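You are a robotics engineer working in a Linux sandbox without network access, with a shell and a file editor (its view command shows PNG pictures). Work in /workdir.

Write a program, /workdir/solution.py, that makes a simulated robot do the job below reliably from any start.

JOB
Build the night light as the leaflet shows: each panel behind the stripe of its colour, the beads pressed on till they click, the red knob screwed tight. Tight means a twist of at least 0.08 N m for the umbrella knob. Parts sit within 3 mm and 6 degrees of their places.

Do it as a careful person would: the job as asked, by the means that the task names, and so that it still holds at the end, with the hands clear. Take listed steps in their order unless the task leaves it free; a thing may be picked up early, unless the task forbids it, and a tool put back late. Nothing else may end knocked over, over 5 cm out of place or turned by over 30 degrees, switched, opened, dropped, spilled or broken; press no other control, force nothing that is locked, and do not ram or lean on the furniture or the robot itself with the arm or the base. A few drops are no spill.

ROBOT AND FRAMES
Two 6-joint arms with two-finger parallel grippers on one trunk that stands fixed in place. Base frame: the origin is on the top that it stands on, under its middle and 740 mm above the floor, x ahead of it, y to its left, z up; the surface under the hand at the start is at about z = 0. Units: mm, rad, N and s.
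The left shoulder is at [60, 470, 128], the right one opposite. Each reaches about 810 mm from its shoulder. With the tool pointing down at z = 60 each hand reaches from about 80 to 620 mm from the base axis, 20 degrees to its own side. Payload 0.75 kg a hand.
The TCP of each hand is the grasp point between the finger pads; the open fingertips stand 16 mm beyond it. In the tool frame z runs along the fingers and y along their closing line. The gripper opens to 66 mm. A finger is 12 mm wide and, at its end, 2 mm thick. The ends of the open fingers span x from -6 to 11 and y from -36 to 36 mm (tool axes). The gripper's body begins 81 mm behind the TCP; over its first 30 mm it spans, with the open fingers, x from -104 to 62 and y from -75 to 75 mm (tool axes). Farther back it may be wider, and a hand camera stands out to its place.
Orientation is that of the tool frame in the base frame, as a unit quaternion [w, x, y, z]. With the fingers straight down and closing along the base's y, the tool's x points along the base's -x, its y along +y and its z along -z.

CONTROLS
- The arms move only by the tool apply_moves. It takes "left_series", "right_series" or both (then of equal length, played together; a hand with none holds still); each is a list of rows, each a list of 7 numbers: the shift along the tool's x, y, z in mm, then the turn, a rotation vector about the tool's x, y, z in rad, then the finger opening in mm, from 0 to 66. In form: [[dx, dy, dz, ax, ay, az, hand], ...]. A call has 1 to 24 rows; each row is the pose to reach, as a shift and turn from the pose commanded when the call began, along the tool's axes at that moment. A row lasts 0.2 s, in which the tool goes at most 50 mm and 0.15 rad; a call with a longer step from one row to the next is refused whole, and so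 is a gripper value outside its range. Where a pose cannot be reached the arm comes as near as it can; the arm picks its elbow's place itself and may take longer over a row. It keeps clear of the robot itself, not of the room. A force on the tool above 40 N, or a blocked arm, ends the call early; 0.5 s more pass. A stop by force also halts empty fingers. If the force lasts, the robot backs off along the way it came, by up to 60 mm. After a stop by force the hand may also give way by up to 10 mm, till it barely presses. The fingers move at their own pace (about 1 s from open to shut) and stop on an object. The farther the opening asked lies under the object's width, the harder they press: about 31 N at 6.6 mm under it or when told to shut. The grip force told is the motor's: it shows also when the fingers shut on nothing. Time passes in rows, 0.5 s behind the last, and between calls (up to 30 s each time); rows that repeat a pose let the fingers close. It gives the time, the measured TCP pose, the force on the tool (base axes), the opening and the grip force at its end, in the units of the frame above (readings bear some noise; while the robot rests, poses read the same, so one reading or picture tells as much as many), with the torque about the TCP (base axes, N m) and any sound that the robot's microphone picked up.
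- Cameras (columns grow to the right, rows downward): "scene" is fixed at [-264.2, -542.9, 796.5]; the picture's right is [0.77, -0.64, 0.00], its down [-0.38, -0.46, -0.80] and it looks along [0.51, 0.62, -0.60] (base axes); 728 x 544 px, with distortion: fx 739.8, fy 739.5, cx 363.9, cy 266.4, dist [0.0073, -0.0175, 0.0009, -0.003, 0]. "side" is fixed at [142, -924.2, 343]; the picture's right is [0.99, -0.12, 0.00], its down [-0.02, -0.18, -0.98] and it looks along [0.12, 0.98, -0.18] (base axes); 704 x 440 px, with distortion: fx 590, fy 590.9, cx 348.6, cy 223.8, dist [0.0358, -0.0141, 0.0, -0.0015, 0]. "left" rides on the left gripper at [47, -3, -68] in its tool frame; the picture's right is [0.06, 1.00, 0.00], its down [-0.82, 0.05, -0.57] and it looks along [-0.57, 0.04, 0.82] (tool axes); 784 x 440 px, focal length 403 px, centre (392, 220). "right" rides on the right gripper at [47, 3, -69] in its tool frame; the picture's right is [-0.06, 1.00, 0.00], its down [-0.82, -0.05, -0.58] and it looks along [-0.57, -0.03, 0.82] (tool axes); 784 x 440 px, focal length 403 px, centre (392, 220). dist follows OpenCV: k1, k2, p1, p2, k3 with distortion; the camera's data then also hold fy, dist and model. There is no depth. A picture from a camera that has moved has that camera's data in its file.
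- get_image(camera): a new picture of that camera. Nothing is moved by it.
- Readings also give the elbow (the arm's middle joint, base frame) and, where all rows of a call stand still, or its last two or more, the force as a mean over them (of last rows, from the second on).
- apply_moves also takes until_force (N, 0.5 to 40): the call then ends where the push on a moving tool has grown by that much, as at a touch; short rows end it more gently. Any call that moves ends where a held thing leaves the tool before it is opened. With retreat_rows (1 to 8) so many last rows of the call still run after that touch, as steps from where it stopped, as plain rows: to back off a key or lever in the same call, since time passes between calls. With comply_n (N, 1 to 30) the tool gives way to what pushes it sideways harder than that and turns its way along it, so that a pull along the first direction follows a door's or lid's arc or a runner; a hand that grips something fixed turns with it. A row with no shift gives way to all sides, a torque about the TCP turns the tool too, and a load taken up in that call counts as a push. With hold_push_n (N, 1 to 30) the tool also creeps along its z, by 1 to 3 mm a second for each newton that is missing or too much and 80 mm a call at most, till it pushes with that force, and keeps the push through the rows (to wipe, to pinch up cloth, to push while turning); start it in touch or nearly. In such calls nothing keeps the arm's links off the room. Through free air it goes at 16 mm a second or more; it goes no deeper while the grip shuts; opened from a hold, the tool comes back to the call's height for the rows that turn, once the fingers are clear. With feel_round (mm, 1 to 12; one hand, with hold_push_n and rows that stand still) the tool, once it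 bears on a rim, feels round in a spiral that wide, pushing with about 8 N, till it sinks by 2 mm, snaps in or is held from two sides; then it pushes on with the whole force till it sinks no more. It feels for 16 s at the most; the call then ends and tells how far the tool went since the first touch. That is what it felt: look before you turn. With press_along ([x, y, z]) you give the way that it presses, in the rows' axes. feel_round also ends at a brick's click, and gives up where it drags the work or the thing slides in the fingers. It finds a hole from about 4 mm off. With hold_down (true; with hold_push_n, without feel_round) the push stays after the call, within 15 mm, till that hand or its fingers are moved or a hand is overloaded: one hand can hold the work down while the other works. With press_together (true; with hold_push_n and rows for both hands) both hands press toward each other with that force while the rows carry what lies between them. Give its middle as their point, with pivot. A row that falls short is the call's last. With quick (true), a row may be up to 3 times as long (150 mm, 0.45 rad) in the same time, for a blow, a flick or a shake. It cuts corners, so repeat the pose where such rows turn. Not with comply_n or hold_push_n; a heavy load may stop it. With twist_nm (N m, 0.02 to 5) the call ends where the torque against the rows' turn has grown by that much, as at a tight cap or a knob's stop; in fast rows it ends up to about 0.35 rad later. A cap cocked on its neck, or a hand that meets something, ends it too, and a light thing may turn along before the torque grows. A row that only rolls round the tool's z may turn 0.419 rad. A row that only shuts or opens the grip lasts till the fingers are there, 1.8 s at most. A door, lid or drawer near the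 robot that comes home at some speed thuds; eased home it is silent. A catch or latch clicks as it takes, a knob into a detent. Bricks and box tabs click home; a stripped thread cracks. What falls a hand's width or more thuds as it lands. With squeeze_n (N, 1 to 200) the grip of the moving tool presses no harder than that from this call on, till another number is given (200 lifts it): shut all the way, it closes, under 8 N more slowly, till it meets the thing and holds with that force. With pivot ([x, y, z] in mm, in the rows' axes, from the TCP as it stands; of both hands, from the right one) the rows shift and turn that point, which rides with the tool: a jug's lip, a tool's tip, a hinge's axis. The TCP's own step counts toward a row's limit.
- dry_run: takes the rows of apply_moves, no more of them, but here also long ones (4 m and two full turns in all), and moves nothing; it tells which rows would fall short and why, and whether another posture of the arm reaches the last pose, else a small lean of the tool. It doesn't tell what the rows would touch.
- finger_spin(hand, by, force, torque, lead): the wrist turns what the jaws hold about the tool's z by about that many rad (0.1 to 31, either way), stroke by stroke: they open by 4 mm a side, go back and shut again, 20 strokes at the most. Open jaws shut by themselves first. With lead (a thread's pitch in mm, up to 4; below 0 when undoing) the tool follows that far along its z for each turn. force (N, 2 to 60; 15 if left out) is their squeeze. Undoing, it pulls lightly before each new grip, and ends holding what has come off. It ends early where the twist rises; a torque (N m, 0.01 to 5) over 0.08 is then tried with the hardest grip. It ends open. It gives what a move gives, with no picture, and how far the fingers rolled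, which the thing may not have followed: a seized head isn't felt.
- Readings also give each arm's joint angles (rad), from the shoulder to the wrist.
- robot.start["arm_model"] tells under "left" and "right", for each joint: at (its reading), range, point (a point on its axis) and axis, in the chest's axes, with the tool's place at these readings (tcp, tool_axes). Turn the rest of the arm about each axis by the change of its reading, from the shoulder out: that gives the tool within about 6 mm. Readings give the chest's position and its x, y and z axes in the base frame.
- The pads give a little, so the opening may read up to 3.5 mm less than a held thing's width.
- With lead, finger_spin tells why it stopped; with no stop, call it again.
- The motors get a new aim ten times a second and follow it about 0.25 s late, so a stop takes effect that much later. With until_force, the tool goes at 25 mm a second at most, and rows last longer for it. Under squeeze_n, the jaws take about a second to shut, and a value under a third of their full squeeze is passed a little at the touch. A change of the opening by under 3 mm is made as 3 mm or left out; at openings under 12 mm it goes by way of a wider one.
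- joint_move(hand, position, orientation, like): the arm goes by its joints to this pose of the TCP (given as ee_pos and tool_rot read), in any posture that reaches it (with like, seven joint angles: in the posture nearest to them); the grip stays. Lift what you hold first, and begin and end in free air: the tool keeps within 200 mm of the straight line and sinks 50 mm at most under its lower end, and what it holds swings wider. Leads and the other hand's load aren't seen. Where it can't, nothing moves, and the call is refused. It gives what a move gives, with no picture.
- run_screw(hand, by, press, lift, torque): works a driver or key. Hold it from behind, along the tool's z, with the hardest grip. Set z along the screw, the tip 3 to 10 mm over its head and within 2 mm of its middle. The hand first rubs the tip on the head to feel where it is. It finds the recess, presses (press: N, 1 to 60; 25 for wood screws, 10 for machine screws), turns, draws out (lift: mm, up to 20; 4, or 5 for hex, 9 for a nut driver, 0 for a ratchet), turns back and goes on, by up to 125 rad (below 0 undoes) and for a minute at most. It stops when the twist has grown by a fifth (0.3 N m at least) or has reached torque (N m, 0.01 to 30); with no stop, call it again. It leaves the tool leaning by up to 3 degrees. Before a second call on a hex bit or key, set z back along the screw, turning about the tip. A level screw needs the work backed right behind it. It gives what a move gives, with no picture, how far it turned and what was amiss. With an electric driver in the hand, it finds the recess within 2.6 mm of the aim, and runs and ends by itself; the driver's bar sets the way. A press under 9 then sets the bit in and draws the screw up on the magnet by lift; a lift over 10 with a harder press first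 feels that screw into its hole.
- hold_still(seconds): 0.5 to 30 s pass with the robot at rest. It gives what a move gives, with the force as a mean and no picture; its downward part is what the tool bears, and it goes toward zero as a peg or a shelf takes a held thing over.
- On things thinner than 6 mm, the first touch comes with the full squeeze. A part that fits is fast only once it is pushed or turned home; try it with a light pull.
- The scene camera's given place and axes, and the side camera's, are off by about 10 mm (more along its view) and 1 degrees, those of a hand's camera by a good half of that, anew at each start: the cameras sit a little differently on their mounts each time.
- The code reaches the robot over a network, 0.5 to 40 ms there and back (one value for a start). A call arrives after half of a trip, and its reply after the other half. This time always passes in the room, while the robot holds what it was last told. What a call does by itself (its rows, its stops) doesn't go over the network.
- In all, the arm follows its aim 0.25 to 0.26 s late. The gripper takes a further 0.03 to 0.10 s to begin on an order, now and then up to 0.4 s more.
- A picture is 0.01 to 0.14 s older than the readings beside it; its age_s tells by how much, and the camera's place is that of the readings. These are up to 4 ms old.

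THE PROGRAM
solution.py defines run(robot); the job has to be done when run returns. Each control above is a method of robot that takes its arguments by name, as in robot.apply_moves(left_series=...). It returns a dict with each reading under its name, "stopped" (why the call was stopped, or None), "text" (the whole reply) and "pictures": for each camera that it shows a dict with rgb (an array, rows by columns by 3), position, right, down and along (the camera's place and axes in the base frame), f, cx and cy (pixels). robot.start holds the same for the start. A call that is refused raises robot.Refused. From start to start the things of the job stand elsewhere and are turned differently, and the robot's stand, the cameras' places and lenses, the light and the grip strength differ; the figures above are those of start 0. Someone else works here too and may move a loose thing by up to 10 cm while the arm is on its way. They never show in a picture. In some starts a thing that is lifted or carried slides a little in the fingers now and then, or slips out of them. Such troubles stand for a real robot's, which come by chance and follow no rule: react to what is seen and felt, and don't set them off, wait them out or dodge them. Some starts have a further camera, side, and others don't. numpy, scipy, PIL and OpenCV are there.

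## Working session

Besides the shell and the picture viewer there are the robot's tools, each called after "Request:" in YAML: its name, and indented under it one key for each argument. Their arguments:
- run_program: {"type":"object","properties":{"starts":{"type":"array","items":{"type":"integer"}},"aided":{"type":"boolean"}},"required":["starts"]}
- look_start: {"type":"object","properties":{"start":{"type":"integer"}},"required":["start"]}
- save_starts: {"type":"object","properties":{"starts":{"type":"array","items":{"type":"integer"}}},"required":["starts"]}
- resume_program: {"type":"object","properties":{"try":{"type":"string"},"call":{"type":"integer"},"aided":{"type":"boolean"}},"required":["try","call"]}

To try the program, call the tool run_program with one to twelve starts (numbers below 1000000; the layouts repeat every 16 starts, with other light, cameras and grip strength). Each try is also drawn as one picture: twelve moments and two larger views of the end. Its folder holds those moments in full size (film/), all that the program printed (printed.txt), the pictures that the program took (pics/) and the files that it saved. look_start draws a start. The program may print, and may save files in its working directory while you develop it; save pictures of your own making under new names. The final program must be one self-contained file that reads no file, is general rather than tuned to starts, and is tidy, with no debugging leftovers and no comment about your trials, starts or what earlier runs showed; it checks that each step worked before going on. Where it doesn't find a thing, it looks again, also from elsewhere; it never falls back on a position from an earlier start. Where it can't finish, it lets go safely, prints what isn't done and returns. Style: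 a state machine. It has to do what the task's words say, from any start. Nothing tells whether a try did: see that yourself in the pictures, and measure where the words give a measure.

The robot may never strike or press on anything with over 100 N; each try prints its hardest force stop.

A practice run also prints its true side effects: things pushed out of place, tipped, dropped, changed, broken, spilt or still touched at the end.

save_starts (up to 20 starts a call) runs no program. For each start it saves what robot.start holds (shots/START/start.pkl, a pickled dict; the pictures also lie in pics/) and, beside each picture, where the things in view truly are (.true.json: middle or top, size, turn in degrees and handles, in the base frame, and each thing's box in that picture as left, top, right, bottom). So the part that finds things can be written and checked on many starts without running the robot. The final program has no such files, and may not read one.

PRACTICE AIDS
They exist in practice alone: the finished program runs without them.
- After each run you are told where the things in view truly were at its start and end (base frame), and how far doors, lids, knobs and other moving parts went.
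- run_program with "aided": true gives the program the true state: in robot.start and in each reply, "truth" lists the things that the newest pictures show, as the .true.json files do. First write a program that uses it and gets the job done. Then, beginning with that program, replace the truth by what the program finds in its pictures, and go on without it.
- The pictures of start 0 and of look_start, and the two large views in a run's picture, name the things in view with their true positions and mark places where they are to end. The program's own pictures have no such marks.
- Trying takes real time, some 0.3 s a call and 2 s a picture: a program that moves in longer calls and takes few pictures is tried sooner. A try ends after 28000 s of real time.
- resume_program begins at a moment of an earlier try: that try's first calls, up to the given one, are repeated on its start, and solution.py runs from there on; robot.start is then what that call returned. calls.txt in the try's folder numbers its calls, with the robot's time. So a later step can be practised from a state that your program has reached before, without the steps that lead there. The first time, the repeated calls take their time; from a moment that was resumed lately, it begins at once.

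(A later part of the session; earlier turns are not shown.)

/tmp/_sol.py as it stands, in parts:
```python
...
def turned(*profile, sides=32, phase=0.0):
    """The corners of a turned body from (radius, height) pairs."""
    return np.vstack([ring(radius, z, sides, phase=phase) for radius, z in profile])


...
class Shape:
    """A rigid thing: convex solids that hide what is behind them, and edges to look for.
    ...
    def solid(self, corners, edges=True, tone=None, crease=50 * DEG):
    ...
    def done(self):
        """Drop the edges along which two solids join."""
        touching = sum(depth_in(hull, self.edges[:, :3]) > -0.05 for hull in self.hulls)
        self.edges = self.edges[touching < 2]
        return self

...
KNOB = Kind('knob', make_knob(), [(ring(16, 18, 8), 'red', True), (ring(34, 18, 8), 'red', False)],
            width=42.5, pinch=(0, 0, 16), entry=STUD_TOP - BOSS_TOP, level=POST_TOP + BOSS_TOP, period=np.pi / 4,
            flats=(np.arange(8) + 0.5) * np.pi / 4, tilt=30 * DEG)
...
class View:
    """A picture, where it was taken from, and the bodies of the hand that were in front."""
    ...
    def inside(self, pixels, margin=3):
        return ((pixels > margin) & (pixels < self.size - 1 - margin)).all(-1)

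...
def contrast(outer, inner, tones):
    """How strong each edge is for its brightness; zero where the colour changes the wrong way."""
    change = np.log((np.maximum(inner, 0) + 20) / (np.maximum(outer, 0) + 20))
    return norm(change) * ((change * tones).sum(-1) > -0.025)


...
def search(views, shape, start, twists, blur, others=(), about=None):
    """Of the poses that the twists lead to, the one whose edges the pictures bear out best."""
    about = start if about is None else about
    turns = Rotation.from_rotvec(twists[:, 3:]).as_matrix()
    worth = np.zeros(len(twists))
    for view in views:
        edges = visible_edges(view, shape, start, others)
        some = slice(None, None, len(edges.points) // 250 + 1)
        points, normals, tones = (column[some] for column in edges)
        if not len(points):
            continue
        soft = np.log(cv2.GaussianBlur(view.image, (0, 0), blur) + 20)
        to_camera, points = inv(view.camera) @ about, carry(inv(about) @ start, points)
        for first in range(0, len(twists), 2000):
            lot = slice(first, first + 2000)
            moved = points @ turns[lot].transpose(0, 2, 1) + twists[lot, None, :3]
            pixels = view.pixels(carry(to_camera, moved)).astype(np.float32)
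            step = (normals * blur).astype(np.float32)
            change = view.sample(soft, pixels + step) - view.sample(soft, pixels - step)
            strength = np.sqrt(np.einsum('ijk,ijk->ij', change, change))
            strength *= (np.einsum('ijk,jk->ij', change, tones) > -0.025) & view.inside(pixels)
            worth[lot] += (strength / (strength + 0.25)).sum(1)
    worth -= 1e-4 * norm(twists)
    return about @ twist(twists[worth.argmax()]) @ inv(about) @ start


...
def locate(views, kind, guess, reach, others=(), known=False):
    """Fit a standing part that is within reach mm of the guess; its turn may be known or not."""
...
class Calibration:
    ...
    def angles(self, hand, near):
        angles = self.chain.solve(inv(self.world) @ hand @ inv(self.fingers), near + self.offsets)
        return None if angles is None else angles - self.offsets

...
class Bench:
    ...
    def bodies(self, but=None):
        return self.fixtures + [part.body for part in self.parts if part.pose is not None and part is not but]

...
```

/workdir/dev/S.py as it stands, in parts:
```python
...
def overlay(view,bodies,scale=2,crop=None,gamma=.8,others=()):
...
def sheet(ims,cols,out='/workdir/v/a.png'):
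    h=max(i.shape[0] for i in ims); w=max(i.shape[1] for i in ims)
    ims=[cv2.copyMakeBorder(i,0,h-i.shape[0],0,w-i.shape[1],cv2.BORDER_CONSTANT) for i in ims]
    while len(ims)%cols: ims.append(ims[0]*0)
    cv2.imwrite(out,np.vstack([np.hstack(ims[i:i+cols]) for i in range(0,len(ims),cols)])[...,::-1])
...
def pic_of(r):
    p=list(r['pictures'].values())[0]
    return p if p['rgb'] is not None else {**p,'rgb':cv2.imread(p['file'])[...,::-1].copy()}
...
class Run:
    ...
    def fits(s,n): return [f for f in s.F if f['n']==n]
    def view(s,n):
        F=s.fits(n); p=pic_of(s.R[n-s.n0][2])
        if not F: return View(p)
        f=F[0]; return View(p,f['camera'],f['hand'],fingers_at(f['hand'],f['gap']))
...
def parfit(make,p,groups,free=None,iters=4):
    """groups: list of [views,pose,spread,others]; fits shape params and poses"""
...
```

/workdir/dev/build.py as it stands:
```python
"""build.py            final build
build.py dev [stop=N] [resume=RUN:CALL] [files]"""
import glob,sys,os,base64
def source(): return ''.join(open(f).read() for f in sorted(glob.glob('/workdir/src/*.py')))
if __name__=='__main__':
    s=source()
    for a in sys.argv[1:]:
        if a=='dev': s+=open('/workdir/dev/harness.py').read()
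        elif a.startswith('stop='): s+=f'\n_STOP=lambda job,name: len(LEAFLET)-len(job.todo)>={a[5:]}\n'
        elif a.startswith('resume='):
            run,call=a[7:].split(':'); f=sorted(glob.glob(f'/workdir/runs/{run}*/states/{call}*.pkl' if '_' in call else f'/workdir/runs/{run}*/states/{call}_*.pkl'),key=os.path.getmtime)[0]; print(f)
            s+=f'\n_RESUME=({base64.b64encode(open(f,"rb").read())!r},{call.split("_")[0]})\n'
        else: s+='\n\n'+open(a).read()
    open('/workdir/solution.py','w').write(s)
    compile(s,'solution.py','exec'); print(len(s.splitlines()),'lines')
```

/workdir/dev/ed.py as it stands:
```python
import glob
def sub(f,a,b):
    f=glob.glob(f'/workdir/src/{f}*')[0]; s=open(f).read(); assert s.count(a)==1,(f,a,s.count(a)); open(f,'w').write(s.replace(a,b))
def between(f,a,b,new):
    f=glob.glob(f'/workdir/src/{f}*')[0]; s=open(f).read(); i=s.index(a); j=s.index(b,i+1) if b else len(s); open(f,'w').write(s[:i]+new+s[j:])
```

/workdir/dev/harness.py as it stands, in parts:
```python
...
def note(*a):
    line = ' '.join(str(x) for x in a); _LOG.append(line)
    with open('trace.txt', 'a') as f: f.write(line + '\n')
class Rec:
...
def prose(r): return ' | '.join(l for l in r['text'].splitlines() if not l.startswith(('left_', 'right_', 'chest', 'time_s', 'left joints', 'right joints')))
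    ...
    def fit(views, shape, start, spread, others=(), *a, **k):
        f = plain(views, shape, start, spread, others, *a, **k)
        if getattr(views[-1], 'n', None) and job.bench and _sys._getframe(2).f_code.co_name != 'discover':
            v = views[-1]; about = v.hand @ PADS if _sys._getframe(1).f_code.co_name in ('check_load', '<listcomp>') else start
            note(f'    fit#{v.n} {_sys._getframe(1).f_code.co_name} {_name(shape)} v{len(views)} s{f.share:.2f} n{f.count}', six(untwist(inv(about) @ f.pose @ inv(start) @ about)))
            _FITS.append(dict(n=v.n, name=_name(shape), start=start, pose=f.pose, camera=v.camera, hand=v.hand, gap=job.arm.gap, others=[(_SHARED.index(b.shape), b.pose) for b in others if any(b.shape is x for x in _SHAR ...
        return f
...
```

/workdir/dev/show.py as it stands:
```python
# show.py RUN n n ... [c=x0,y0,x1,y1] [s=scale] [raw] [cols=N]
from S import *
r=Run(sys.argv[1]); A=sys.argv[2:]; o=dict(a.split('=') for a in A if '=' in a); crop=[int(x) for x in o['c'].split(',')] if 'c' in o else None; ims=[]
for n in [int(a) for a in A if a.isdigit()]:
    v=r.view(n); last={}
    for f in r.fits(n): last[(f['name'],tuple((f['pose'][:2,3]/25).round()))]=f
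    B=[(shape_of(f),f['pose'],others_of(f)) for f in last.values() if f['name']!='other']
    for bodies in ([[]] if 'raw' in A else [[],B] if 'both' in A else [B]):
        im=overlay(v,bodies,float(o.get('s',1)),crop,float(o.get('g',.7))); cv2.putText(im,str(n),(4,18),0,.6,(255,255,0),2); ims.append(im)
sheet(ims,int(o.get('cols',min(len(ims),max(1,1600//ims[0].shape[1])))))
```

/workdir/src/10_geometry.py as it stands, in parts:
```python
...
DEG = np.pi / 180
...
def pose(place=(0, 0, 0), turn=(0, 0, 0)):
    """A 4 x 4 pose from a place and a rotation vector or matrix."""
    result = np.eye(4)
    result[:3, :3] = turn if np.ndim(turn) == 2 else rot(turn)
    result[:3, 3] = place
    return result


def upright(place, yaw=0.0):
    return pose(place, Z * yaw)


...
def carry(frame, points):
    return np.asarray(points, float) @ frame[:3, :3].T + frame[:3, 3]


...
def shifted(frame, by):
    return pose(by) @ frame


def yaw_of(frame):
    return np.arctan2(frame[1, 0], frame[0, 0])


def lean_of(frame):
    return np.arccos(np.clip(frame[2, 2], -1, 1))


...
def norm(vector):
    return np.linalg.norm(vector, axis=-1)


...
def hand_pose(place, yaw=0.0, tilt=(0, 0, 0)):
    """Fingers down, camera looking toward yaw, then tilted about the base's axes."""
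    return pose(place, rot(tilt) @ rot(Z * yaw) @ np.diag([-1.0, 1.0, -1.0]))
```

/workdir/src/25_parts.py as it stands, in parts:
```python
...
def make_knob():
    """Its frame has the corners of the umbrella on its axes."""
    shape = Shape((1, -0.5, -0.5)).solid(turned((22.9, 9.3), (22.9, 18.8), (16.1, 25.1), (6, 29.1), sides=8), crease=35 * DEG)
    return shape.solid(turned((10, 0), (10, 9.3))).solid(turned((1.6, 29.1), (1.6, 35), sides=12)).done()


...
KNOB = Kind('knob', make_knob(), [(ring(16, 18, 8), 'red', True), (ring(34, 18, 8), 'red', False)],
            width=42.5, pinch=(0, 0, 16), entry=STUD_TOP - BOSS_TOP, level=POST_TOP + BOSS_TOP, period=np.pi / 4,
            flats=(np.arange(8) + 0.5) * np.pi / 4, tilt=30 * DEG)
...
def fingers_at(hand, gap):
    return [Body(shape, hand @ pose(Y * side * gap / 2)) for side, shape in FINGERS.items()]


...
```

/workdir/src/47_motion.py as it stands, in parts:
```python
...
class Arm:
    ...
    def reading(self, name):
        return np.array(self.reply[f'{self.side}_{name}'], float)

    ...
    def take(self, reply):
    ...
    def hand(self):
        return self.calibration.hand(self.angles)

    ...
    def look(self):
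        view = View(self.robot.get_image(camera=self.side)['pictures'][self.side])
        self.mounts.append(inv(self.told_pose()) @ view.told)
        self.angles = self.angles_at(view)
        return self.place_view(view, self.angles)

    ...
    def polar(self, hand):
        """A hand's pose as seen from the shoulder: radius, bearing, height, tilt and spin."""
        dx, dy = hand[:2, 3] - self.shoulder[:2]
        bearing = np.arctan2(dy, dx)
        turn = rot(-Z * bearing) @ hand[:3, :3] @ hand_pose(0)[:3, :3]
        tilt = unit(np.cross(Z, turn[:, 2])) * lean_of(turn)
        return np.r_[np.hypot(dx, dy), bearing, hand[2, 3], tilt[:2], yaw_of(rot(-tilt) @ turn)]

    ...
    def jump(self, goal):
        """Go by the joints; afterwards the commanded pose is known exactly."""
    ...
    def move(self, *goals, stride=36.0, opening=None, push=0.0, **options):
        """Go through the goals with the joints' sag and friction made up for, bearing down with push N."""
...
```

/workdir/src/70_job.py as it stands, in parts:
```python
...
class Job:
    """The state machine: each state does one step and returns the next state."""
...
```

```bash
cd /workdir; grep -v 'fit#' runs/016_start0/trace.txt | grep -v 'line_up x1' | cut -c1-220
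```

```text
== 301 t=309 real=0 choose bead 0
== 301 t=309 real=1 approach bead 0
  move#302 travel x2 to [279.5  17.6  64.4] err [-3.17 -1.71 -2.47  0.15 -0.16 -0.08] F [-4.3  8.1 -0.4] gap 34.6
== 304 t=314 real=5 take bead 0
  move#305 take x1 to [278.8  17.4  28.3] err [ 0.12 -0.69 -2.63  0.24  0.13 -0.24] F [ 1.3 -2.2  3.3] gap 34.6
  move#307 take x1 to [278.9  17.4  22.6] err [-0.12 -0.65  0.17  0.06 -0.06  0.02] F [ 4.  -9.4 -0.8] gap 34.6
  move#311 take x1 to [278.2  17.5  44.1] err [-0.47 -0.76 -0.31  0.08 -0.07 -0.08] F [ 0.5 -0.1 -4.2] gap 14.8
== 312 t=318 real=10 bring bead 0
  move#313 travel x3 to [352.3 226.1 161.1] err [-0.81 -1.29 -1.16 -0.06  0.09 -0.16] F [ 5.7 -5.6  1.9] gap 14.8 off [-0.85 -1.31 23.84]
== 314 t=324 real=14 line_up bead 0
== 319 t=326 real=19 insert bead 0
  move#320 _insert x1 to [352.2 226.2 142. ] err [ 0.54  0.3  -0.79  0.01 -0.17 -0.05] F [ 0.9 -0.1  3.1] gap 14.8 off [0.6 0.3 5.2]
  move#322 _insert x1 to [352.2 226.2 137. ] err [ 1.57 -0.55  0.56 -0.11 -0.34 -0.05] F [ 0.8 -1.1  8.3] gap 14.8 off [ 1.69 -0.58  1.54]
  move#324 _insert x1 to [353.3 225.5 137.4] err [ 0.38  0.19  0.04 -0.02  0.01 -0.05] F [-0.7  1.1  2.4] gap 14.8 off [ 1.68 -0.59  1.44]
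  move#326 _insert x1 to [354.  225.4 161.6] err [ 0.99 -1.01 -1.28 -0.    0.    0.  ] F [ 0.4 -1.5 -4.2] gap 34.6
  move#329 _insert x1 to [352.9 225.2 155.6] err [ 0.47  0.9  -1.84 -0.02  0.1  -0.  ] F [ 1.3 -0.2  3.1] gap 0.0
  move#331 _insert x1 to [352.9 225.2 150.6] err [ 0.66  0.67 -0.84 -0.02  0.1  -0.  ] F [ 1.1 -0.7  3.4] gap 0.0
  move#333 _insert x1 to [352.9 225.2 147.6] err [ 1.96 -0.25  0.4  -0.21 -0.21 -0.  ] F [ 0.8  0.2 11.7] gap 0.0
   push 4 []
  move#334 _insert x1 to [352.9 225.2 147.6] err [ 1.86 -0.15  0.28 -0.08 -0.12 -0.  ] F [ 0.3  0.5 13.4] gap 0.0
   push 8 []
  move#335 _insert x1 to [352.9 225.2 147.6] err [ 1.76 -0.05  0.18 -0.08 -0.12 -0.  ] F [ 1.2  0.7 16.1] gap 0.0
   push 12 []
  !! 336 apply_moves None heard: snap
  move#336 _insert x1 to [352.9 225.2 147.6] err [ 1.96 -0.35 -0.63 -0.05 -0.01 -0.  ] F [-0.1  1.8 17.2] gap 0.0
   push 16 ['snap']
  move#338 _insert x1 to [352.9 225.2 147.6] err [ 1.16  0.25 -0.24 -0.02  0.1  -0.  ] F [ 4.  -2.5  0.4] gap 0.0
  move#339 _insert x1 to [352.9 225.2 177.6] err [ 0.27 -0.36 -0.21 -0.05 -0.01 -0.11] F [ 0.6  0.2 -4.5] gap 0.0
== 340 t=338 real=38 choose bead 1
== 340 t=338 real=39 approach bead 1
  move#341 travel x3 to [107.9 232.5  64.4] err [ 0.96 -0.81  0.56  0.01 -0.16  0.15] F [ 1.2 -1.1  2. ] gap 35.1
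== 343 t=344 real=43 take bead 1
  move#344 take x1 to [107.9 232.4  28. ] err [ 0.73 -1.72  0.38 -0.02 -0.14 -0.11] F [ 0.5 -1.   3.4] gap 35.1
  move#346 take x1 to [107.8 232.6  22.3] err [ 0.49  0.11  0.08 -0.13 -0.09 -0.11] F [-0.1 -0.9  3.4] gap 35.1
  move#350 take x1 to [108.1 232.8  43.9] err [-0.48 -0.27  0.88 -0.23  0.16 -0.06] F [-0.3 -0.4 -5.1] gap 14.6
== 351 t=348 real=48 bring bead 1
  move#352 travel x3 to [267.2 225.5 160.9] err [-0.38  1.1  -1.93  0.22 -0.05 -0.21] F [-1.4  0.  -1.6] gap 14.6 off [-0.35  1.19 23.08]
== 353 t=353 real=53 line_up bead 1
== 358 t=355 real=56 insert bead 1
  move#359 _insert x1 to [267.5 225.3 141.7] err [-0.08  0.46  0.69 -0.15 -0.03 -0.06] F [ 0.8 -0.2  2.3] gap 14.6 off [-0.06  0.4   6.68]
  move#361 _insert x1 to [267.5 225.2 136.7] err [ 0.01 -0.23  0.95 -0.16  0.   -0.06] F [ 0.5 -0.7  4. ] gap 14.6 off [ 0.01 -0.29  1.95]
  move#363 _insert x1 to [267.4 224.5 137.6] err [ 0.12  0.45  0.05  0.02 -0.08  0.05] F [-1.3  1.5 -0.7] gap 14.6 off [-0.12  0.11  1.94]
  move#365 _insert x1 to [267.  224.7 161.8] err [ 0.15 -0.23  0.62  0.   -0.    0.  ] F [ 0.5 -0.4 -4.6] gap 34.6
  move#368 _insert x1 to [267.6 224.5 155.9] err [-0.56 -0.19 -0.3  -0.13 -0.06  0.11] F [1.5 0.3 3.4] gap 0.0
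  move#370 _insert x1 to [267.6 224.5 150.9] err [-0.37 -0.23  0.07  0.02  0.01  0.1 ] F [-0.1 -0.7  2.8] gap 0.0
  move#372 _insert x1 to [267.6 224.5 147.9] err [-0.08 -0.85  0.47  0.02  0.01  0.1 ] F [1.2 0.1 9.8] gap 0.0
   push 4 []
  move#373 _insert x1 to [267.6 224.5 147.9] err [-0.08 -0.85  0.37  0.02  0.   -0.  ] F [-1.1 -0.1 11. ] gap 0.0
   push 8 []
  move#374 _insert x1 to [267.6 224.5 147.9] err [ 0.13 -0.55  0.27  0.02  0.   -0.11] F [ 0.6 -1.7 13.7] gap 0.0
   push 12 []
  move#375 _insert x1 to [267.6 224.5 147.9] err [ 0.03 -0.55  0.18 -0.08  0.04 -0.15] F [ 1.5 -2.6 14.9] gap 0.0
   push 16 []
  !! 376 apply_moves None heard: snap
  move#376 _insert x1 to [267.6 224.5 147.9] err [-0.06 -0.15 -1.12 -0.18  0.08 -0.11] F [ 0.5 -1.5 18.2] gap 0.0
   push 20 ['snap']
  move#378 _insert x1 to [267.6 224.5 147.9] err [-0.17  0.24 -0.73  0.02  0.    0.1 ] F [-3.1  3.5 -2.6] gap 0.0
  move#379 _insert x1 to [267.6 224.5 177.9] err [ 0.09 -0.81  0.2  -0.02 -0.1   0.11] F [ 0.8  0.2 -3.9] gap 0.0
== 380 t=369 real=78 choose bead 2
== 380 t=369 real=78 approach bead 2
  move#381 travel x2 to [160.1 166.3  64.6] err [ 1.79 -0.66 -0.16 -0.12 -0.07  0.17] F [-0.1 -0.6  2.7] gap 35.1
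== 383 t=373 real=81 take bead 2
  move#384 take x1 to [160.1 166.9  28.8] err [ 0.29 -0.74  0.9  -0.15 -0.07  0.25] F [ 0.  -1.2  3.4] gap 35.1
  move#386 take x1 to [160.  166.2  22. ] err [ 0.43  0.25 -0.64 -0.16 -0.11  0.25] F [ 0.7 -2.3  3.4] gap 35.1
  move#390 take x1 to [160.1 166.6  42.6] err [ 0.66 -2.15 -0.63  0.1   0.13 -0.06] F [-0.3  0.7 -5.4] gap 14.6
== 391 t=378 real=86 bring bead 2
  move#392 travel x3 to [266.2 140.1 159.6] err [ 0.08  0.78 -0.59  0.22 -0.    0.09] F [-2.2  5.3 -2.3] gap 14.6 off [ 0.08  0.85 24.43]
== 393 t=381 real=89 line_up bead 2
== 398 t=383 real=93 insert bead 2
  move#399 _insert x1 to [266.2 140.1 140.6] err [ 0.78 -0.88 -1.13  0.19  0.11  0.09] F [ 0.7 -1.3  2.6] gap 14.6 off [ 0.74 -0.82  4.88]
  move#401 _insert x1 to [266.2 140.1 135.6] err [ 0.07 -0.22  0.94  0.29  0.18  0.08] F [ 4.4 -6.4  0.9] gap 14.6 off [ 0.   -0.12  1.96]
  move#403 _insert x1 to [265.8 139.9 136.7] err [ 0.25  0.27 -0.33  0.03 -0.04 -0.02] F [-2.   3.6 -2.4] gap 14.6 off [-0.18  0.21  1.86]
  move#405 _insert x1 to [266.1 140.1 160.4] err [ 0.86 -0.78 -1.37 -0.07 -0.09  0.  ] F [-0.3 -0.3 -4. ] gap 34.6
  move#408 _insert x1 to [265.5 139.4 155.6] err [ 0.   -0.28  0.41 -0.01  0.08  0.16] F [ 4.  -6.7  0.7] gap 0.0
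  move#410 _insert x1 to [265.5 139.4 150.6] err [ 0.17 -0.15 -1.81  0.17 -0.05  0.16] F [ 0.3 -0.9  1.9] gap 0.0
  move#412 _insert x1 to [265.5 139.4 147.6] err [ 1.08 -1.26  0.64 -0.22 -0.2   0.16] F [ 2.4 -4.  13.8] gap 0.0
   push 4 []
  move#413 _insert x1 to [265.5 139.4 147.6] err [ 0.48 -1.16  0.54 -0.24 -0.04  0.16] F [ 1.4 -3.4 14.2] gap 0.0
   push 8 []
  !! 414 apply_moves None heard: snap
  move#414 _insert x1 to [265.5 139.4 147.6] err [ 0.17  0.14 -0.41  0.08  0.01 -0.  ] F [ 2.4 -2.8 16.1] gap 0.0
   push 12 ['snap']
  move#416 _insert x1 to [265.5 139.4 147.6] err [-0.13  0.53 -0.21  0.17 -0.06 -0.  ] F [ 1.6 -3.5 -1.3] gap 0.0
  move#417 _insert x1 to [265.5 139.4 177.6] err [-0.12  1.11  0.12 -0.08 -0.02  0.  ] F [-0.3 -1.2 -4.1] gap 0.0
== 418 t=395 real=113 choose bead 3
== 418 t=395 real=113 approach bead 3
  move#419 travel x2 to [161.6 246.8  64.4] err [-0.27 -0.85 -0.18 -0.03 -0.05  0.24] F [ 1.7 -5.9 -0.5] gap 35.1
== 421 t=401 real=117 take bead 3
  move#422 take x1 to [162.  246.8  27.7] err [ 0.61 -1.45  0.44  0.08  0.05  0.01] F [-0.3 -0.7  2.4] gap 35.1
  move#424 take x1 to [162.  246.9  22.5] err [-0.11 -0.11  0.37  0.21  0.12  0.01] F [ 0.7 -0.9  3.2] gap 35.1
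  move#428 take x1 to [162.  246.2  43.7] err [ 0.21 -1.44  1.06 -0.26 -0.17  0.18] F [ 1.   0.7 -5.4] gap 14.8
== 429 t=405 real=122 bring bead 3
  move#430 travel x3 to [350.5 138.9 160.9] err [-2.27 -0.52  0.41  0.11  0.09 -0.25] F [-5.1  5.4 -1.9] gap 14.8 off [-2.29 -0.48 25.41]
== 431 t=413 real=131 line_up bead 3
== 444 t=420 real=140 insert bead 3
  move#445 _insert x1 to [350.5 138.9 142. ] err [ 0.02  0.82 -2.79  0.26  0.22 -0.11] F [-0.2  0.   1.9] gap 14.8 off [-0.06  0.91  3.23]
  move#447 _insert x1 to [350.5 138.9 137. ] err [ 0.52  0.2   0.49 -0.09 -0.03 -0.11] F [ 5.8 -5.9  3.7] gap 14.8 off [0.54 0.17 1.49]
  move#449 _insert x1 to [350.4 138.8 137.4] err [ 0.8  -0.03 -0.09 -0.22 -0.14 -0.06] F [ 2.7 -3.9  5.7] gap 14.8 off [ 0.8  -0.18  1.32]
  move#451 _insert x1 to [351.2 139.2 161.4] err [-0.22  0.09 -1.1  -0.    0.16  0.  ] F [ 0.5  0.5 -4.1] gap 34.8
  move#454 _insert x1 to [349.4 139.  155.4] err [ 1.22  0.84 -1.76  0.   -0.05  0.16] F [0.6 0.1 3.3] gap 0.0
  move#456 _insert x1 to [349.4 139.  150.4] err [ 0.01  1.11 -0.9   0.08  0.35 -0.16] F [ 3.2 -2.7  2.9] gap 0.0
  move#458 _insert x1 to [349.4 139.  147.4] err [ 0.2   1.09  1.02  0.08  0.03 -0.  ] F [ 0.3 -1.3  9.6] gap 0.0
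   push 4 []
  move#459 _insert x1 to [349.4 139.  147.4] err [ 0.8   0.18  0.67 -0.16 -0.21  0.  ] F [ 0.8  0.6 12.7] gap 0.0
   push 8 []
  move#460 _insert x1 to [349.4 139.  147.4] err [-0.    0.89  0.52  0.08  0.03 -0.  ] F [ 0.3  0.4 14.2] gap 0.0
   push 12 []
  !! 461 apply_moves None heard: snap
  move#461 _insert x1 to [349.4 139.  147.4] err [-0.    0.98 -0.19  0.16  0.11 -0.  ] F [ 1.  -0.9 18.3] gap 0.0
   push 16 ['snap']
  move#463 _insert x1 to [349.4 139.  147.4] err [ 0.5   0.98 -0.28  0.16 -0.05 -0.  ] F [ 0.4 -0.5  0.6] gap 0.0
  move#464 _insert x1 to [349.4 139.  177.4] err [ 1.06  0.43  0.46 -0.08 -0.13  0.  ] F [ 0.2  0.9 -4.3] gap 0.0
== 465 t=433 real=161 choose knob 0
== 465 t=433 real=161 approach knob 0
  move#466 travel x3 to [265.4 -82.1  64.3] err [ 2.39  1.37 -1.84  0.5   0.02 -0.04] F [-3.8 11.4 -0.8] gap 61.1
== 468 t=439 real=166 choose knob 0
== 468 t=439 real=166 seek knob 0
  move#469 travel x3 to [254.3  53.1 240. ] err [-0.26  2.06  0.25 -0.02 -0.05  0.03] F [ 3.4 -6.6  1.4] gap 66.0
  move#472 travel x3 to [254.3  53.1 280. ] err [ 0.27  1.08 -0.64  0.24 -0.05  0.11] F [-4.5  9.7 -6.4] gap 66.0
  move#476 travel x3 to [355.6 117.6 260. ] err [-1.14  0.21  0.27 -0.11 -0.24 -0.3 ] F [ 7.5 -9.4  5.5] gap 66.0
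  move#480 travel x3 to [220.5 125.6 280. ] err [ 0.7   0.77  0.62  0.16  0.07 -0.12] F [ 2.5 -6.3  4. ] gap 66.0
  move#483 travel x3 to [249.2 199.7 240. ] err [-1.29  0.26 -1.14  0.24 -0.02 -0.21] F [0.  0.2 0.3] gap 66.0
  move#486 travel x3 to [162.5 188.1 230. ] err [-0.23  0.12  0.41 -0.26 -0.1   0.21] F [ 1.9 -5.8  2.3] gap 66.0
  move#490 travel x3 to [112.  174.6 280. ] err [ 0.34  0.13 -0.72  0.03 -0.01  0.11] F [-0.6  5.  -4. ] gap 66.0
  move#493 travel x3 to [337. 310. 220.] err [ 0.42  0.43  1.83  0.   -0.13 -0.08] F [ 1.9 -0.5  2.8] gap 66.0
  move#496 travel x3 to [291.3 330.9 250. ] err [-0.38 -0.1   0.53  0.02 -0.    0.1 ] F [ 4.7 -1.5  1.7] gap 66.0
== 498 t=508 real=220 choose knob 0
== 498 t=508 real=220 approach knob 0
  move#499 travel x3 to [269.1 -83.2  63.6] err [-1.05  0.83 -1.42  0.48  0.14 -0.04] F [-5.6 13.  -2.5] gap 61.9
== 501 t=515 real=227 take knob 0
  move#502 take x1 to [264.8 -88.2  29.6] err [ 0.22 -0.9  -2.25  0.15  0.19  0.09] F [ 0.8 -2.3  2.8] gap 61.9
  move#504 take x1 to [267.6 -84.2  65.9] err [ 0.87 -0.79  0.99 -0.16 -0.13 -0.  ] F [ 3.2 -8.9 -1.4] gap 61.9
== 504 t=518 real=228 choose knob 0
== 504 t=518 real=229 seek knob 0
  move#505 travel x3 to [254.3  53.1 240. ] err [ 1.14 -0.94 -0.25  0.02  0.06  0.03] F [ 4.9 -9.1  2.1] gap 66.0
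  move#508 travel x3 to [254.3  53.1 280. ] err [ 0.06 -0.13 -1.21  0.01  0.07  0.02] F [-3.3  8.3 -5.1] gap 66.0
== 510 t=530 real=240 choose knob 0
== 510 t=530 real=241 approach knob 0
  move#511 travel x3 to [269.3 -83.9  62.1] err [ 1.69  0.79 -2.58  0.36 -0.07 -0.1 ] F [-5.2 12.5 -0.7] gap 61.9
== 513 t=537 real=246 take knob 0
  move#514 take x1 to [264.3 -88.6  29.1] err [ 1.16  1.54 -1.45  0.07  0.06 -0.25] F [ 2.1 -1.9  2.5] gap 61.9
  move#516 take x1 to [268.2 -82.   65.9] err [ 0.69  0.28 -0.13  0.18 -0.06  0.16] F [ 0.8 -0.4 -4. ] gap 61.9
== 516 t=539 real=248 choose knob 0
== 516 t=539 real=248 seek knob 0
  move#517 travel x3 to [254.3  53.1 240. ] err [ 1.76  1.17 -0.36 -0.01 -0.05  0.03] F [ 3.6 -8.9  2.1] gap 66.0
  move#520 travel x3 to [254.3  53.1 280. ] err [-0.74  1.58 -0.14  0.17  0.05  0.27] F [-3.6  9.  -6.2] gap 66.0
== 522 t=552 real=259 choose knob 0
== 522 t=552 real=259 approach knob 0
  move#523 travel x3 to [269.3 -84.1  60.6] err [ 1.13 -0.53 -1.22  0.03 -0.1  -0.09] F [-1.6  3.7  0.9] gap 61.9
== 525 t=558 real=265 take knob 0
  move#526 take x1 to [264.4 -88.6  28.6] err [ 0.2  -1.11  0.62 -0.1  -0.01 -0.  ] F [ 0.4 -1.2  2.3] gap 61.9
  move#528 take x1 to [264.1 -89.1  24.1] err [ 0.04  0.42  0.02  0.08 -0.19  0.21] F [  6.4 -15.8  -1.1] gap 61.9
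  move#532 take x1 to [263.2 -87.9  46.6] err [ 0.56 -0.26 -0.62  0.08  0.12  0.01] F [ 1.8 -2.5 -4.1] gap 41.1
== 533 t=563 real=271 bring knob 0
  move#534 travel x3 to [306.5 182.4 177.3] err [ 2.1  -1.57 -0.64  0.01 -0.2  -0.35] F [ 2.6 -3.5  0.6] gap 41.1 off [ 2.21 -1.57 23.36]
== 535 t=570 real=278 line_up knob 0
== 548 t=577 real=289 insert knob 0
  move#549 _insert x1 to [307.  182.3 162.3] err [ 0.94 -0.44  1.76 -0.15 -0.47  0.21] F [ 1.  -0.8  2.1] gap 41.1 off [ 1.12 -0.5  10.75]
  move#551 _insert x1 to [307.1 182.2 160.2] err [ 0.62 -0.2   3.12 -0.15 -0.46  0.2 ] F [ 0.4 -0.4  3.1] gap 41.1 off [ 0.8  -0.26 10.12]
  move#553 _insert x1 to [307.1 182.5 158.2] err [ 0.61 -0.    1.52 -0.12 -0.32  0.01] F [-1.5  0.2  2.1] gap 41.1 off [ 0.74 -0.05  6.52]
  move#555 _insert x1 to [307.6 181.8 156.4] err [ 0.39 -0.76  2.99 -0.07 -0.22 -0.21] F [ 1.8 -1.6 12. ] gap 41.1 off [ 0.5  -0.79  5.99]
  move#557 _insert x1 to [307.5 180.7 159.5] err [ 0.4   0.34 -0.18 -0.04  0.17  0.06] F [ 0.8 -0.8 -0.8] gap 41.1 off [0.18 0.33 6.28]
  move#560 _insert x1 to [308.2 185.9 182.9] err [-0.88  1.39 -1.52  0.24  0.07 -0.06] F [ 0.1 -0.8 -4.7] gap 61.1
== 561 t=583 real=302 finish knob 0
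```

```bash
cd /workdir/dev; grep 'knob v' ../runs/016_start0/trace.txt | awk '{print $1,$2,$4,$5,$6}' | tr '\n' ';' | cut -c1-1800; python3 show.py 016 467 500 503 527 531 559 both c=200,0,580,300 cols=4
```

```text
fit#468 locate v1 s0.36 n176;fit#501 locate v1 s0.51 n176;fit#503 refit v1 s0.31 n190;fit#513 locate v1 s0.57 n177;fit#515 refit v1 s0.37 n190;fit#525 locate v1 s0.57 n177;fit#527 refit v1 s0.47 n176;fit#529 refit v1 s0.38 n190;fit#531 check_load v1 s0.21 n168;fit#531 check_load v1 s0.56 n171;fit#533 check_load v1 s0.54 n172;fit#533 check_load v1 s0.55 n171;fit#533 check_load v2 s0.54 n346;fit#536 check_load v1 s0.52 n172;fit#536 check_load v1 s0.53 n172;fit#536 check_load v3 s0.54 n516;fit#538 check_load v1 s0.56 n172;fit#538 check_load v1 s0.53 n172;fit#538 check_load v4 s0.54 n688;fit#540 check_load v1 s0.54 n172;fit#540 check_load v1 s0.55 n172;fit#540 check_load v4 s0.55 n688;fit#542 check_load v1 s0.56 n172;fit#542 check_load v1 s0.56 n172;fit#542 check_load v4 s0.55 n688;fit#544 check_load v1 s0.56 n172;fit#544 check_load v1 s0.55 n172;fit#544 check_load v4 s0.56 n688;fit#546 check_load v1 s0.58 n172;fit#546 check_load v1 s0.55 n172;fit#546 check_load v4 s0.56 n688;fit#548 check_load v1 s0.56 n172;fit#548 check_load v1 s0.55 n172;fit#548 check_load v4 s0.56 n688;fit#550 check_load v1 s0.57 n172;fit#550 check_load v1 s0.54 n172;fit#550 check_load v4 s0.56 n688;fit#552 check_load v1 s0.56 n172;fit#552 check_load v1 s0.52 n172;fit#552 check_load v4 s0.56 n688;fit#554 check_load v1 s0.48 n172;fit#554 check_load v1 s0.58 n173;fit#556 check_load v1 s0.43 n174;fit#556 check_load v1 s0.63 n175;Traceback (most recent call last):
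  File "/workdir/dev/show.py", line 5, in <module>
    v=r.view(n); last={}
  File "/workdir/dev/S.py", line 59, in view
    F=s.fits(n); p=pic_of(s.R[n-s.n0][2])
                   ~~~~~~^^^^^^^^^^^^^^^^
  File "/workdir/dev/S.py", line 50, in pic_of
    p=list(r['pictures'].values())[0]
      ~~~~~~~~~~~~~~~~~~~~~~~~~~~~^^^
IndexError: list index out of range
```

View /workdir/v/a.png

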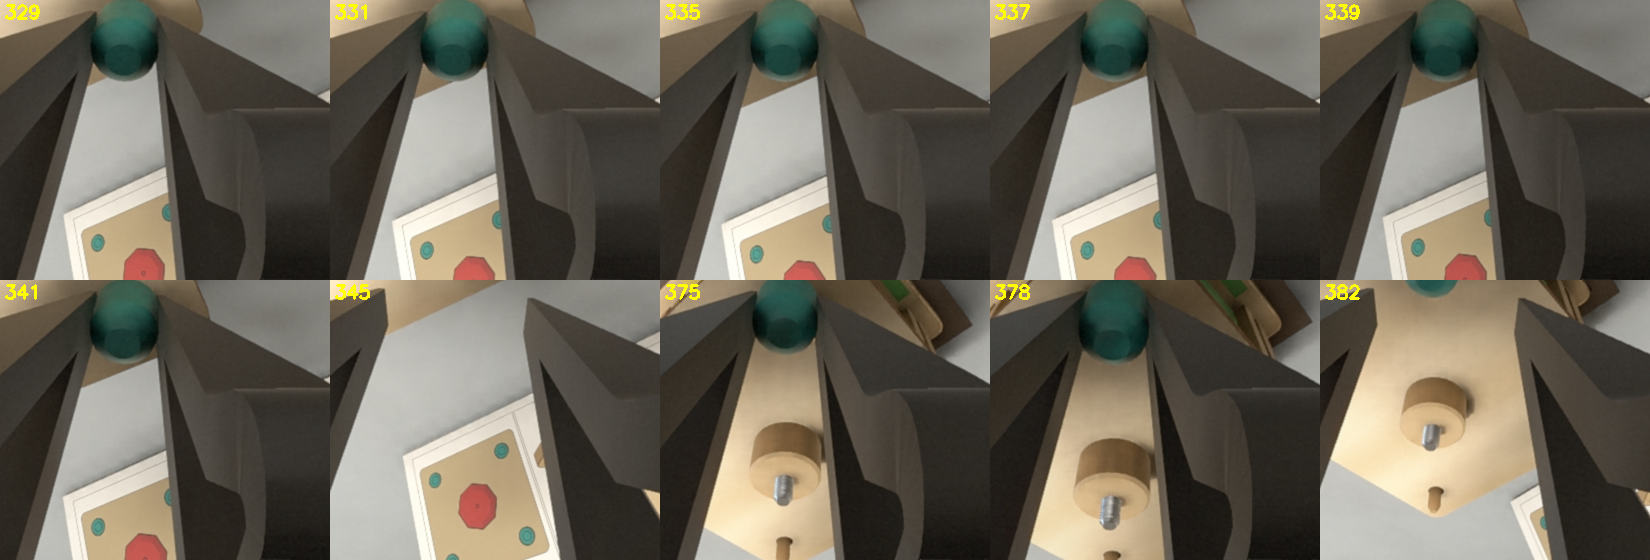

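```bash
cd /workdir/dev; python3 show.py 016 468 501 503 527 533 556 both c=200,0,580,300 cols=4
```

```text
(no output)
```

View /workdir/v/a.png

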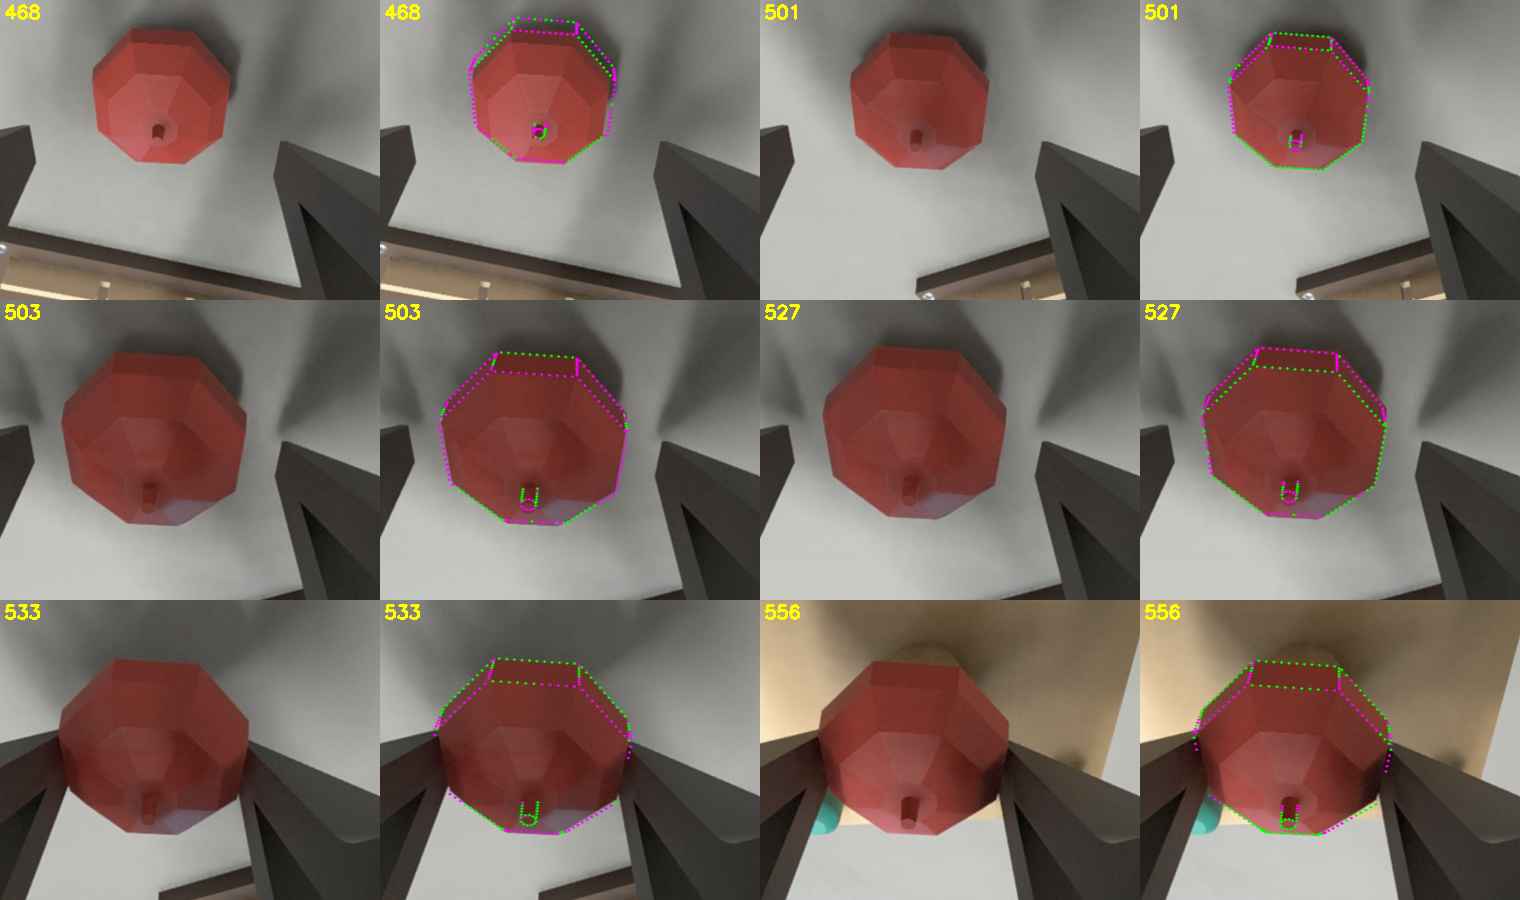

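```bash
cd /workdir/dev; python3 - <<'E'
from ed import *
sub('30',"""    \"\"\"How strong each edge is for its brightness; zero where the colour changes the wrong way.\"\"\"
    change = np.log((np.maximum(inner, 0) + 20) / (np.maximum(outer, 0) + 20))
    return norm(change) * ((change * tones).sum(-1) > -0.025)
""","""    \"\"\"How strong each edge is for its brightness; zero where the colour changes the wrong way.\"\"\"
    change = np.log((np.maximum(inner, 0) + 20) / (np.maximum(outer, 0) + 20))
    return norm(change) * ((change * tones).sum(-1) >= 0.15 * norm(change) * norm(tones))
""")
sub('30',"(np.einsum('ijk,jk->ij', change, tones) > -0.025) & view.inside(pixels)","(np.einsum('ijk,jk->ij', change, tones) >= 0.15 * strength * norm(tones)) & view.inside(pixels)")
E
cat > k3.py <<'E'
from S import *
r=Run('016')
def make(r0,z0,r1,z1,r2,z2,r3,z3,rf,zf):
    shape = Shape((1, -0.5, -0.5)).solid(turned((r0, z0), (r1, z1), (r2, z2), (r3, z3), sides=8), crease=12 * DEG)
    return shape.solid(turned((10, 0), (10, z0))).solid(turned((rf, z3), (rf, zf), sides=12)).done()
G=[]
for n in (468,501,503,513,515,525,527,529):
    f=r.fits(n)[-1]; v=r.view(n); st=upright((*r.fits(527)[-1]['pose'][:2,3],0),yaw_of(r.fits(527)[-1]['pose']))
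    G.append([[v],locate([v],KNOB,st,4,known=True).pose,np.r_[2,2,.5,.004,.004,.1],[]])
far=[r.view(n) for n in (471,474,507,510)  if r.R[n-r.n0][0]=='get_image' and r.fits(n)]
for n in (533,536,550):
    f=r.fits(n); f=[x for x in f if x['name']=='knob'][-1]; v=View(pic_of(r.R[n-r.n0][2]),f['camera'],f['hand'],fingers_at(f['hand'],f['gap']))
    G.append([[v],f['pose'],np.r_[1,1,1,.01,.01,.05],[]])
p=dict(r0=22.9,z0=9.3,r1=22.9,z1=18.8,r2=16.1,z2=25.1,r3=6,z3=29.1,rf=1.6,zf=35)
p=parfit(make,p,G,iters=6); p=parfit(make,p,G,iters=5)
print([ (g[1][:3,3].round(1)) for g in G])
sh=make(**p)
sheet([overlay(G[i][0][0],[(sh,G[i][1])],2,(230,10,480,260)) for i in (0,1,2,6,8,10)],3)
E
python3 k3.py
```

```text
{'r0': '23.57+-0.10', 'z0': '9.26+-0.40', 'r1': '22.58+-0.09', 'z1': '17.58+-0.36', 'r2': '16.46+-0.07', 'z2': '24.81+-0.34', 'r3': '6.18+-0.03', 'z3': '28.95+-0.32', 'rf': '1.61+-0.02', 'zf': '35.05+-0.31'} [np.float64(0.82), np.float64(0.74), np.float64(0.76), np.float64(0.72), np.float64(0.78), np.float64(0.73), np.float64(0.77), np.float64(0.81), np.float64(0.68), np.float64(0.8), np.float64(0.83)]
{'r0': '23.59+-0.10', 'z0': '9.23+-0.40', 'r1': '22.60+-0.09', 'z1': '17.55+-0.36', 'r2': '16.46+-0.07', 'z2': '24.80+-0.34', 'r3': '6.18+-0.03', 'z3': '28.94+-0.32', 'rf': '1.61+-0.02', 'zf': '35.05+-0.31'} [np.float64(0.82), np.float64(0.74), np.float64(0.76), np.float64(0.72), np.float64(0.78), np.float64(0.73), np.float64(0.78), np.float64(0.81), np.float64(0.67), np.float64(0.79), np.float64(0.83)]
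[array([266.1, -88. ,  -1.2]), array([265.3, -87.6,  -1.3]), array([265.4, -87.2,  -0.6]), array([265. , -87.4,  -1.2]), array([265.2, -87.4,  -0.6]), array([265.3, -87.4,  -1.4]), array([265.4, -87.2,  -0.4]), array([265.4, -87.4,  -0.4]), array([ 6.4, -0.1, 24. ]), array([ 6.4, -0.1, 24. ]), array([ 6.5, -0.1, 24. ])]
```

View /workdir/v/a.png

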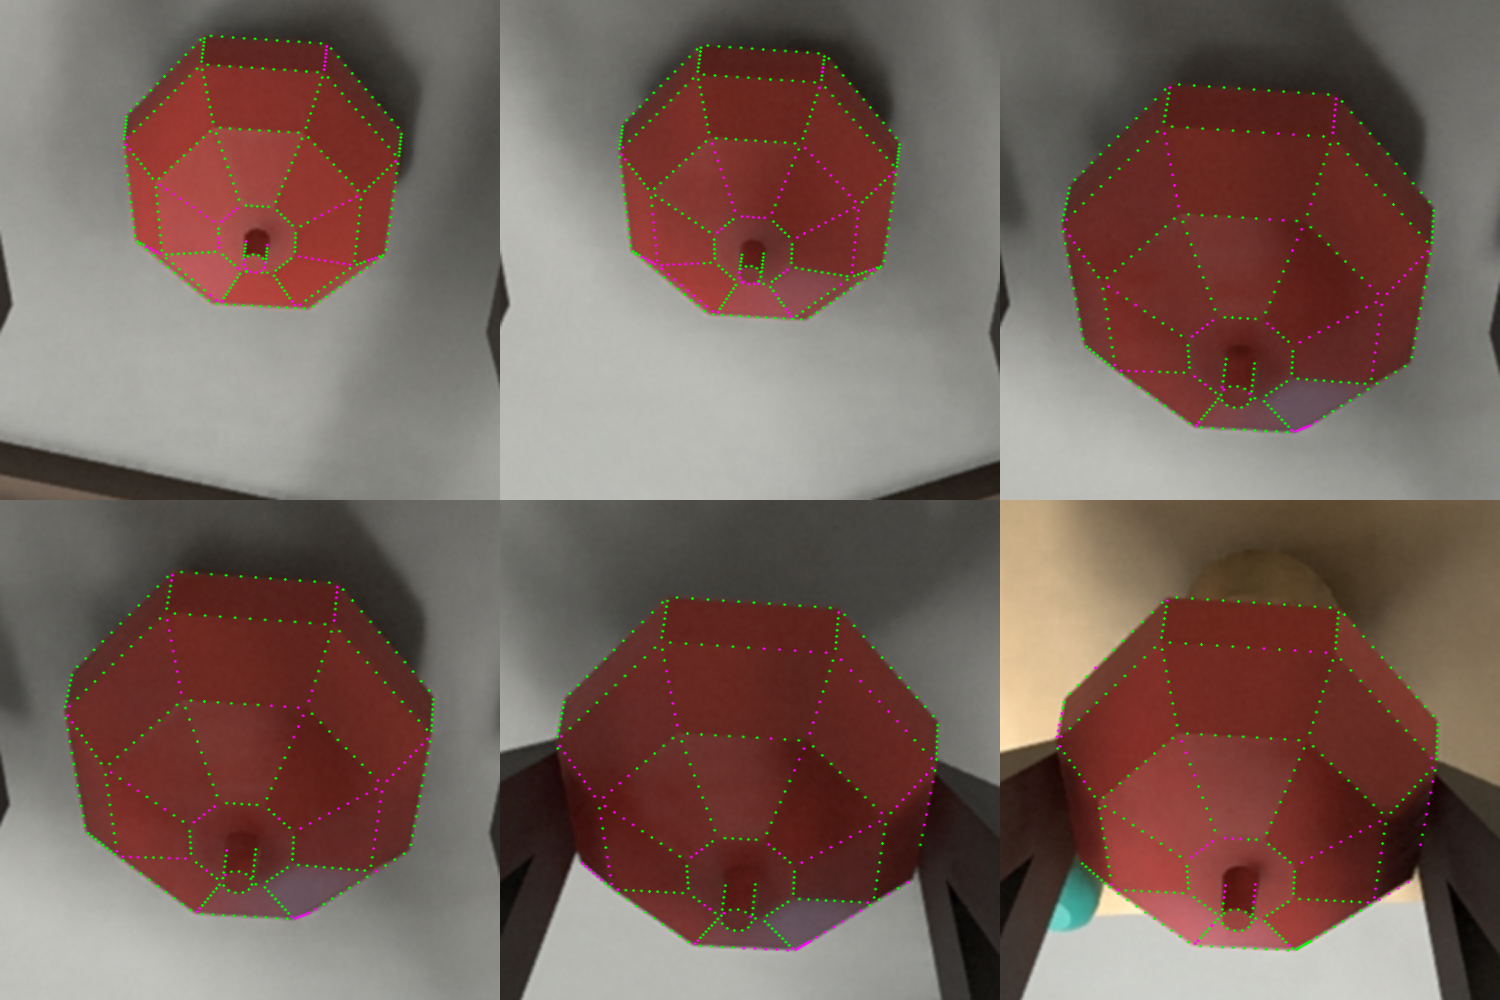

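```bash
cd /workdir/dev; python3 - <<'E'
from ed import *
sub('25',"""    shape = Shape((1, -0.5, -0.5)).solid(turned((22.9, 9.3), (22.9, 18.8), (16.1, 25.1), (6, 29.1), sides=8), crease=35 * DEG)
    return shape.solid(turned((10, 0), (10, 9.3))).solid(turned((1.6, 29.1), (1.6, 35), sides=12)).done()
""","""    canopy = turned((23.6, 8.7), (22.6, 17), (16.45, 24.3), (6.2, 28.4), sides=8)
    shape = Shape((1, -0.5, -0.5)).solid(canopy, crease=25 * DEG).solid(turned((10, 0), (10, 8.7)))
    return shape.solid(turned((1.6, 28.4), (1.6, 34.5), sides=12), tone=(0, 0, 0)).done()
""")
sub('25',"width=42.5, pinch=(0, 0, 16)","width=43, pinch=(0, 0, 14)")
E
cat > exp5.py <<'E'
def _finish(self):
    arm=self.arm; part=self.part
    def see():
        v=arm.look(); f=fit([v],KNOB.shape,part.pose,[1.5,1.5,1.5,.02,.02,.15],self.bench.bodies(part),(8,4,2.5,1.5)); 
        f=max([f]+[fit([v],KNOB.shape,part.pose@pose(turn=Z*a*DEG),[1.5,1.5,1.5,.02,.02,.15],self.bench.bodies(part),(8,4,2.5,1.5)) for a in (-15,15)],key=lambda f:f.share)
        part.pose=f.pose; note('   knob',f.share,part.pose[:3,3],'yaw',yaw_of(part.pose)/DEG,'lean',lean_of(part.pose)/DEG,'hand',arm.hand[:3,3],arm.angles[5],arm.force,arm.reading('moment'))
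    see()
    def goal():
        opts=[hand_pose(carry(part.pose,Z*23),yaw_of(part.pose)+f) for f in KNOB.flats]
        return min(opts,key=lambda h:abs(arm.polar(h)[5]))
    arm.move(shifted(arm.hand,Z*15))
    self.arm.move(shifted(goal(),Z*40)); arm.jump(shifted(goal(),Z*30)); see()
    arm.move(shifted(goal(),Z*7),stride=10); see()
    arm.move(goal(),stride=4); see()
    for k in range(10):
        arm.take(self.robot.finger_spin(hand='left',by=6.28,force=15,torque=0.12,lead=1.0)); note({k:v for k,v in arm.reply.items() if not k.startswith(('left_','right_','text','chest'))},arm.gap); see()
        if 'tight' in prose(arm.reply) or arm.reply['stopped']: break
    return None
Job.finish=_finish; _finish.__name__='finish'
E
cd ..; python3 dev/build.py dev resume=016:561_finish dev/exp5.py
```

```text
/workdir/runs/016_start0/states/561_finish.pkl
1587 lines
```

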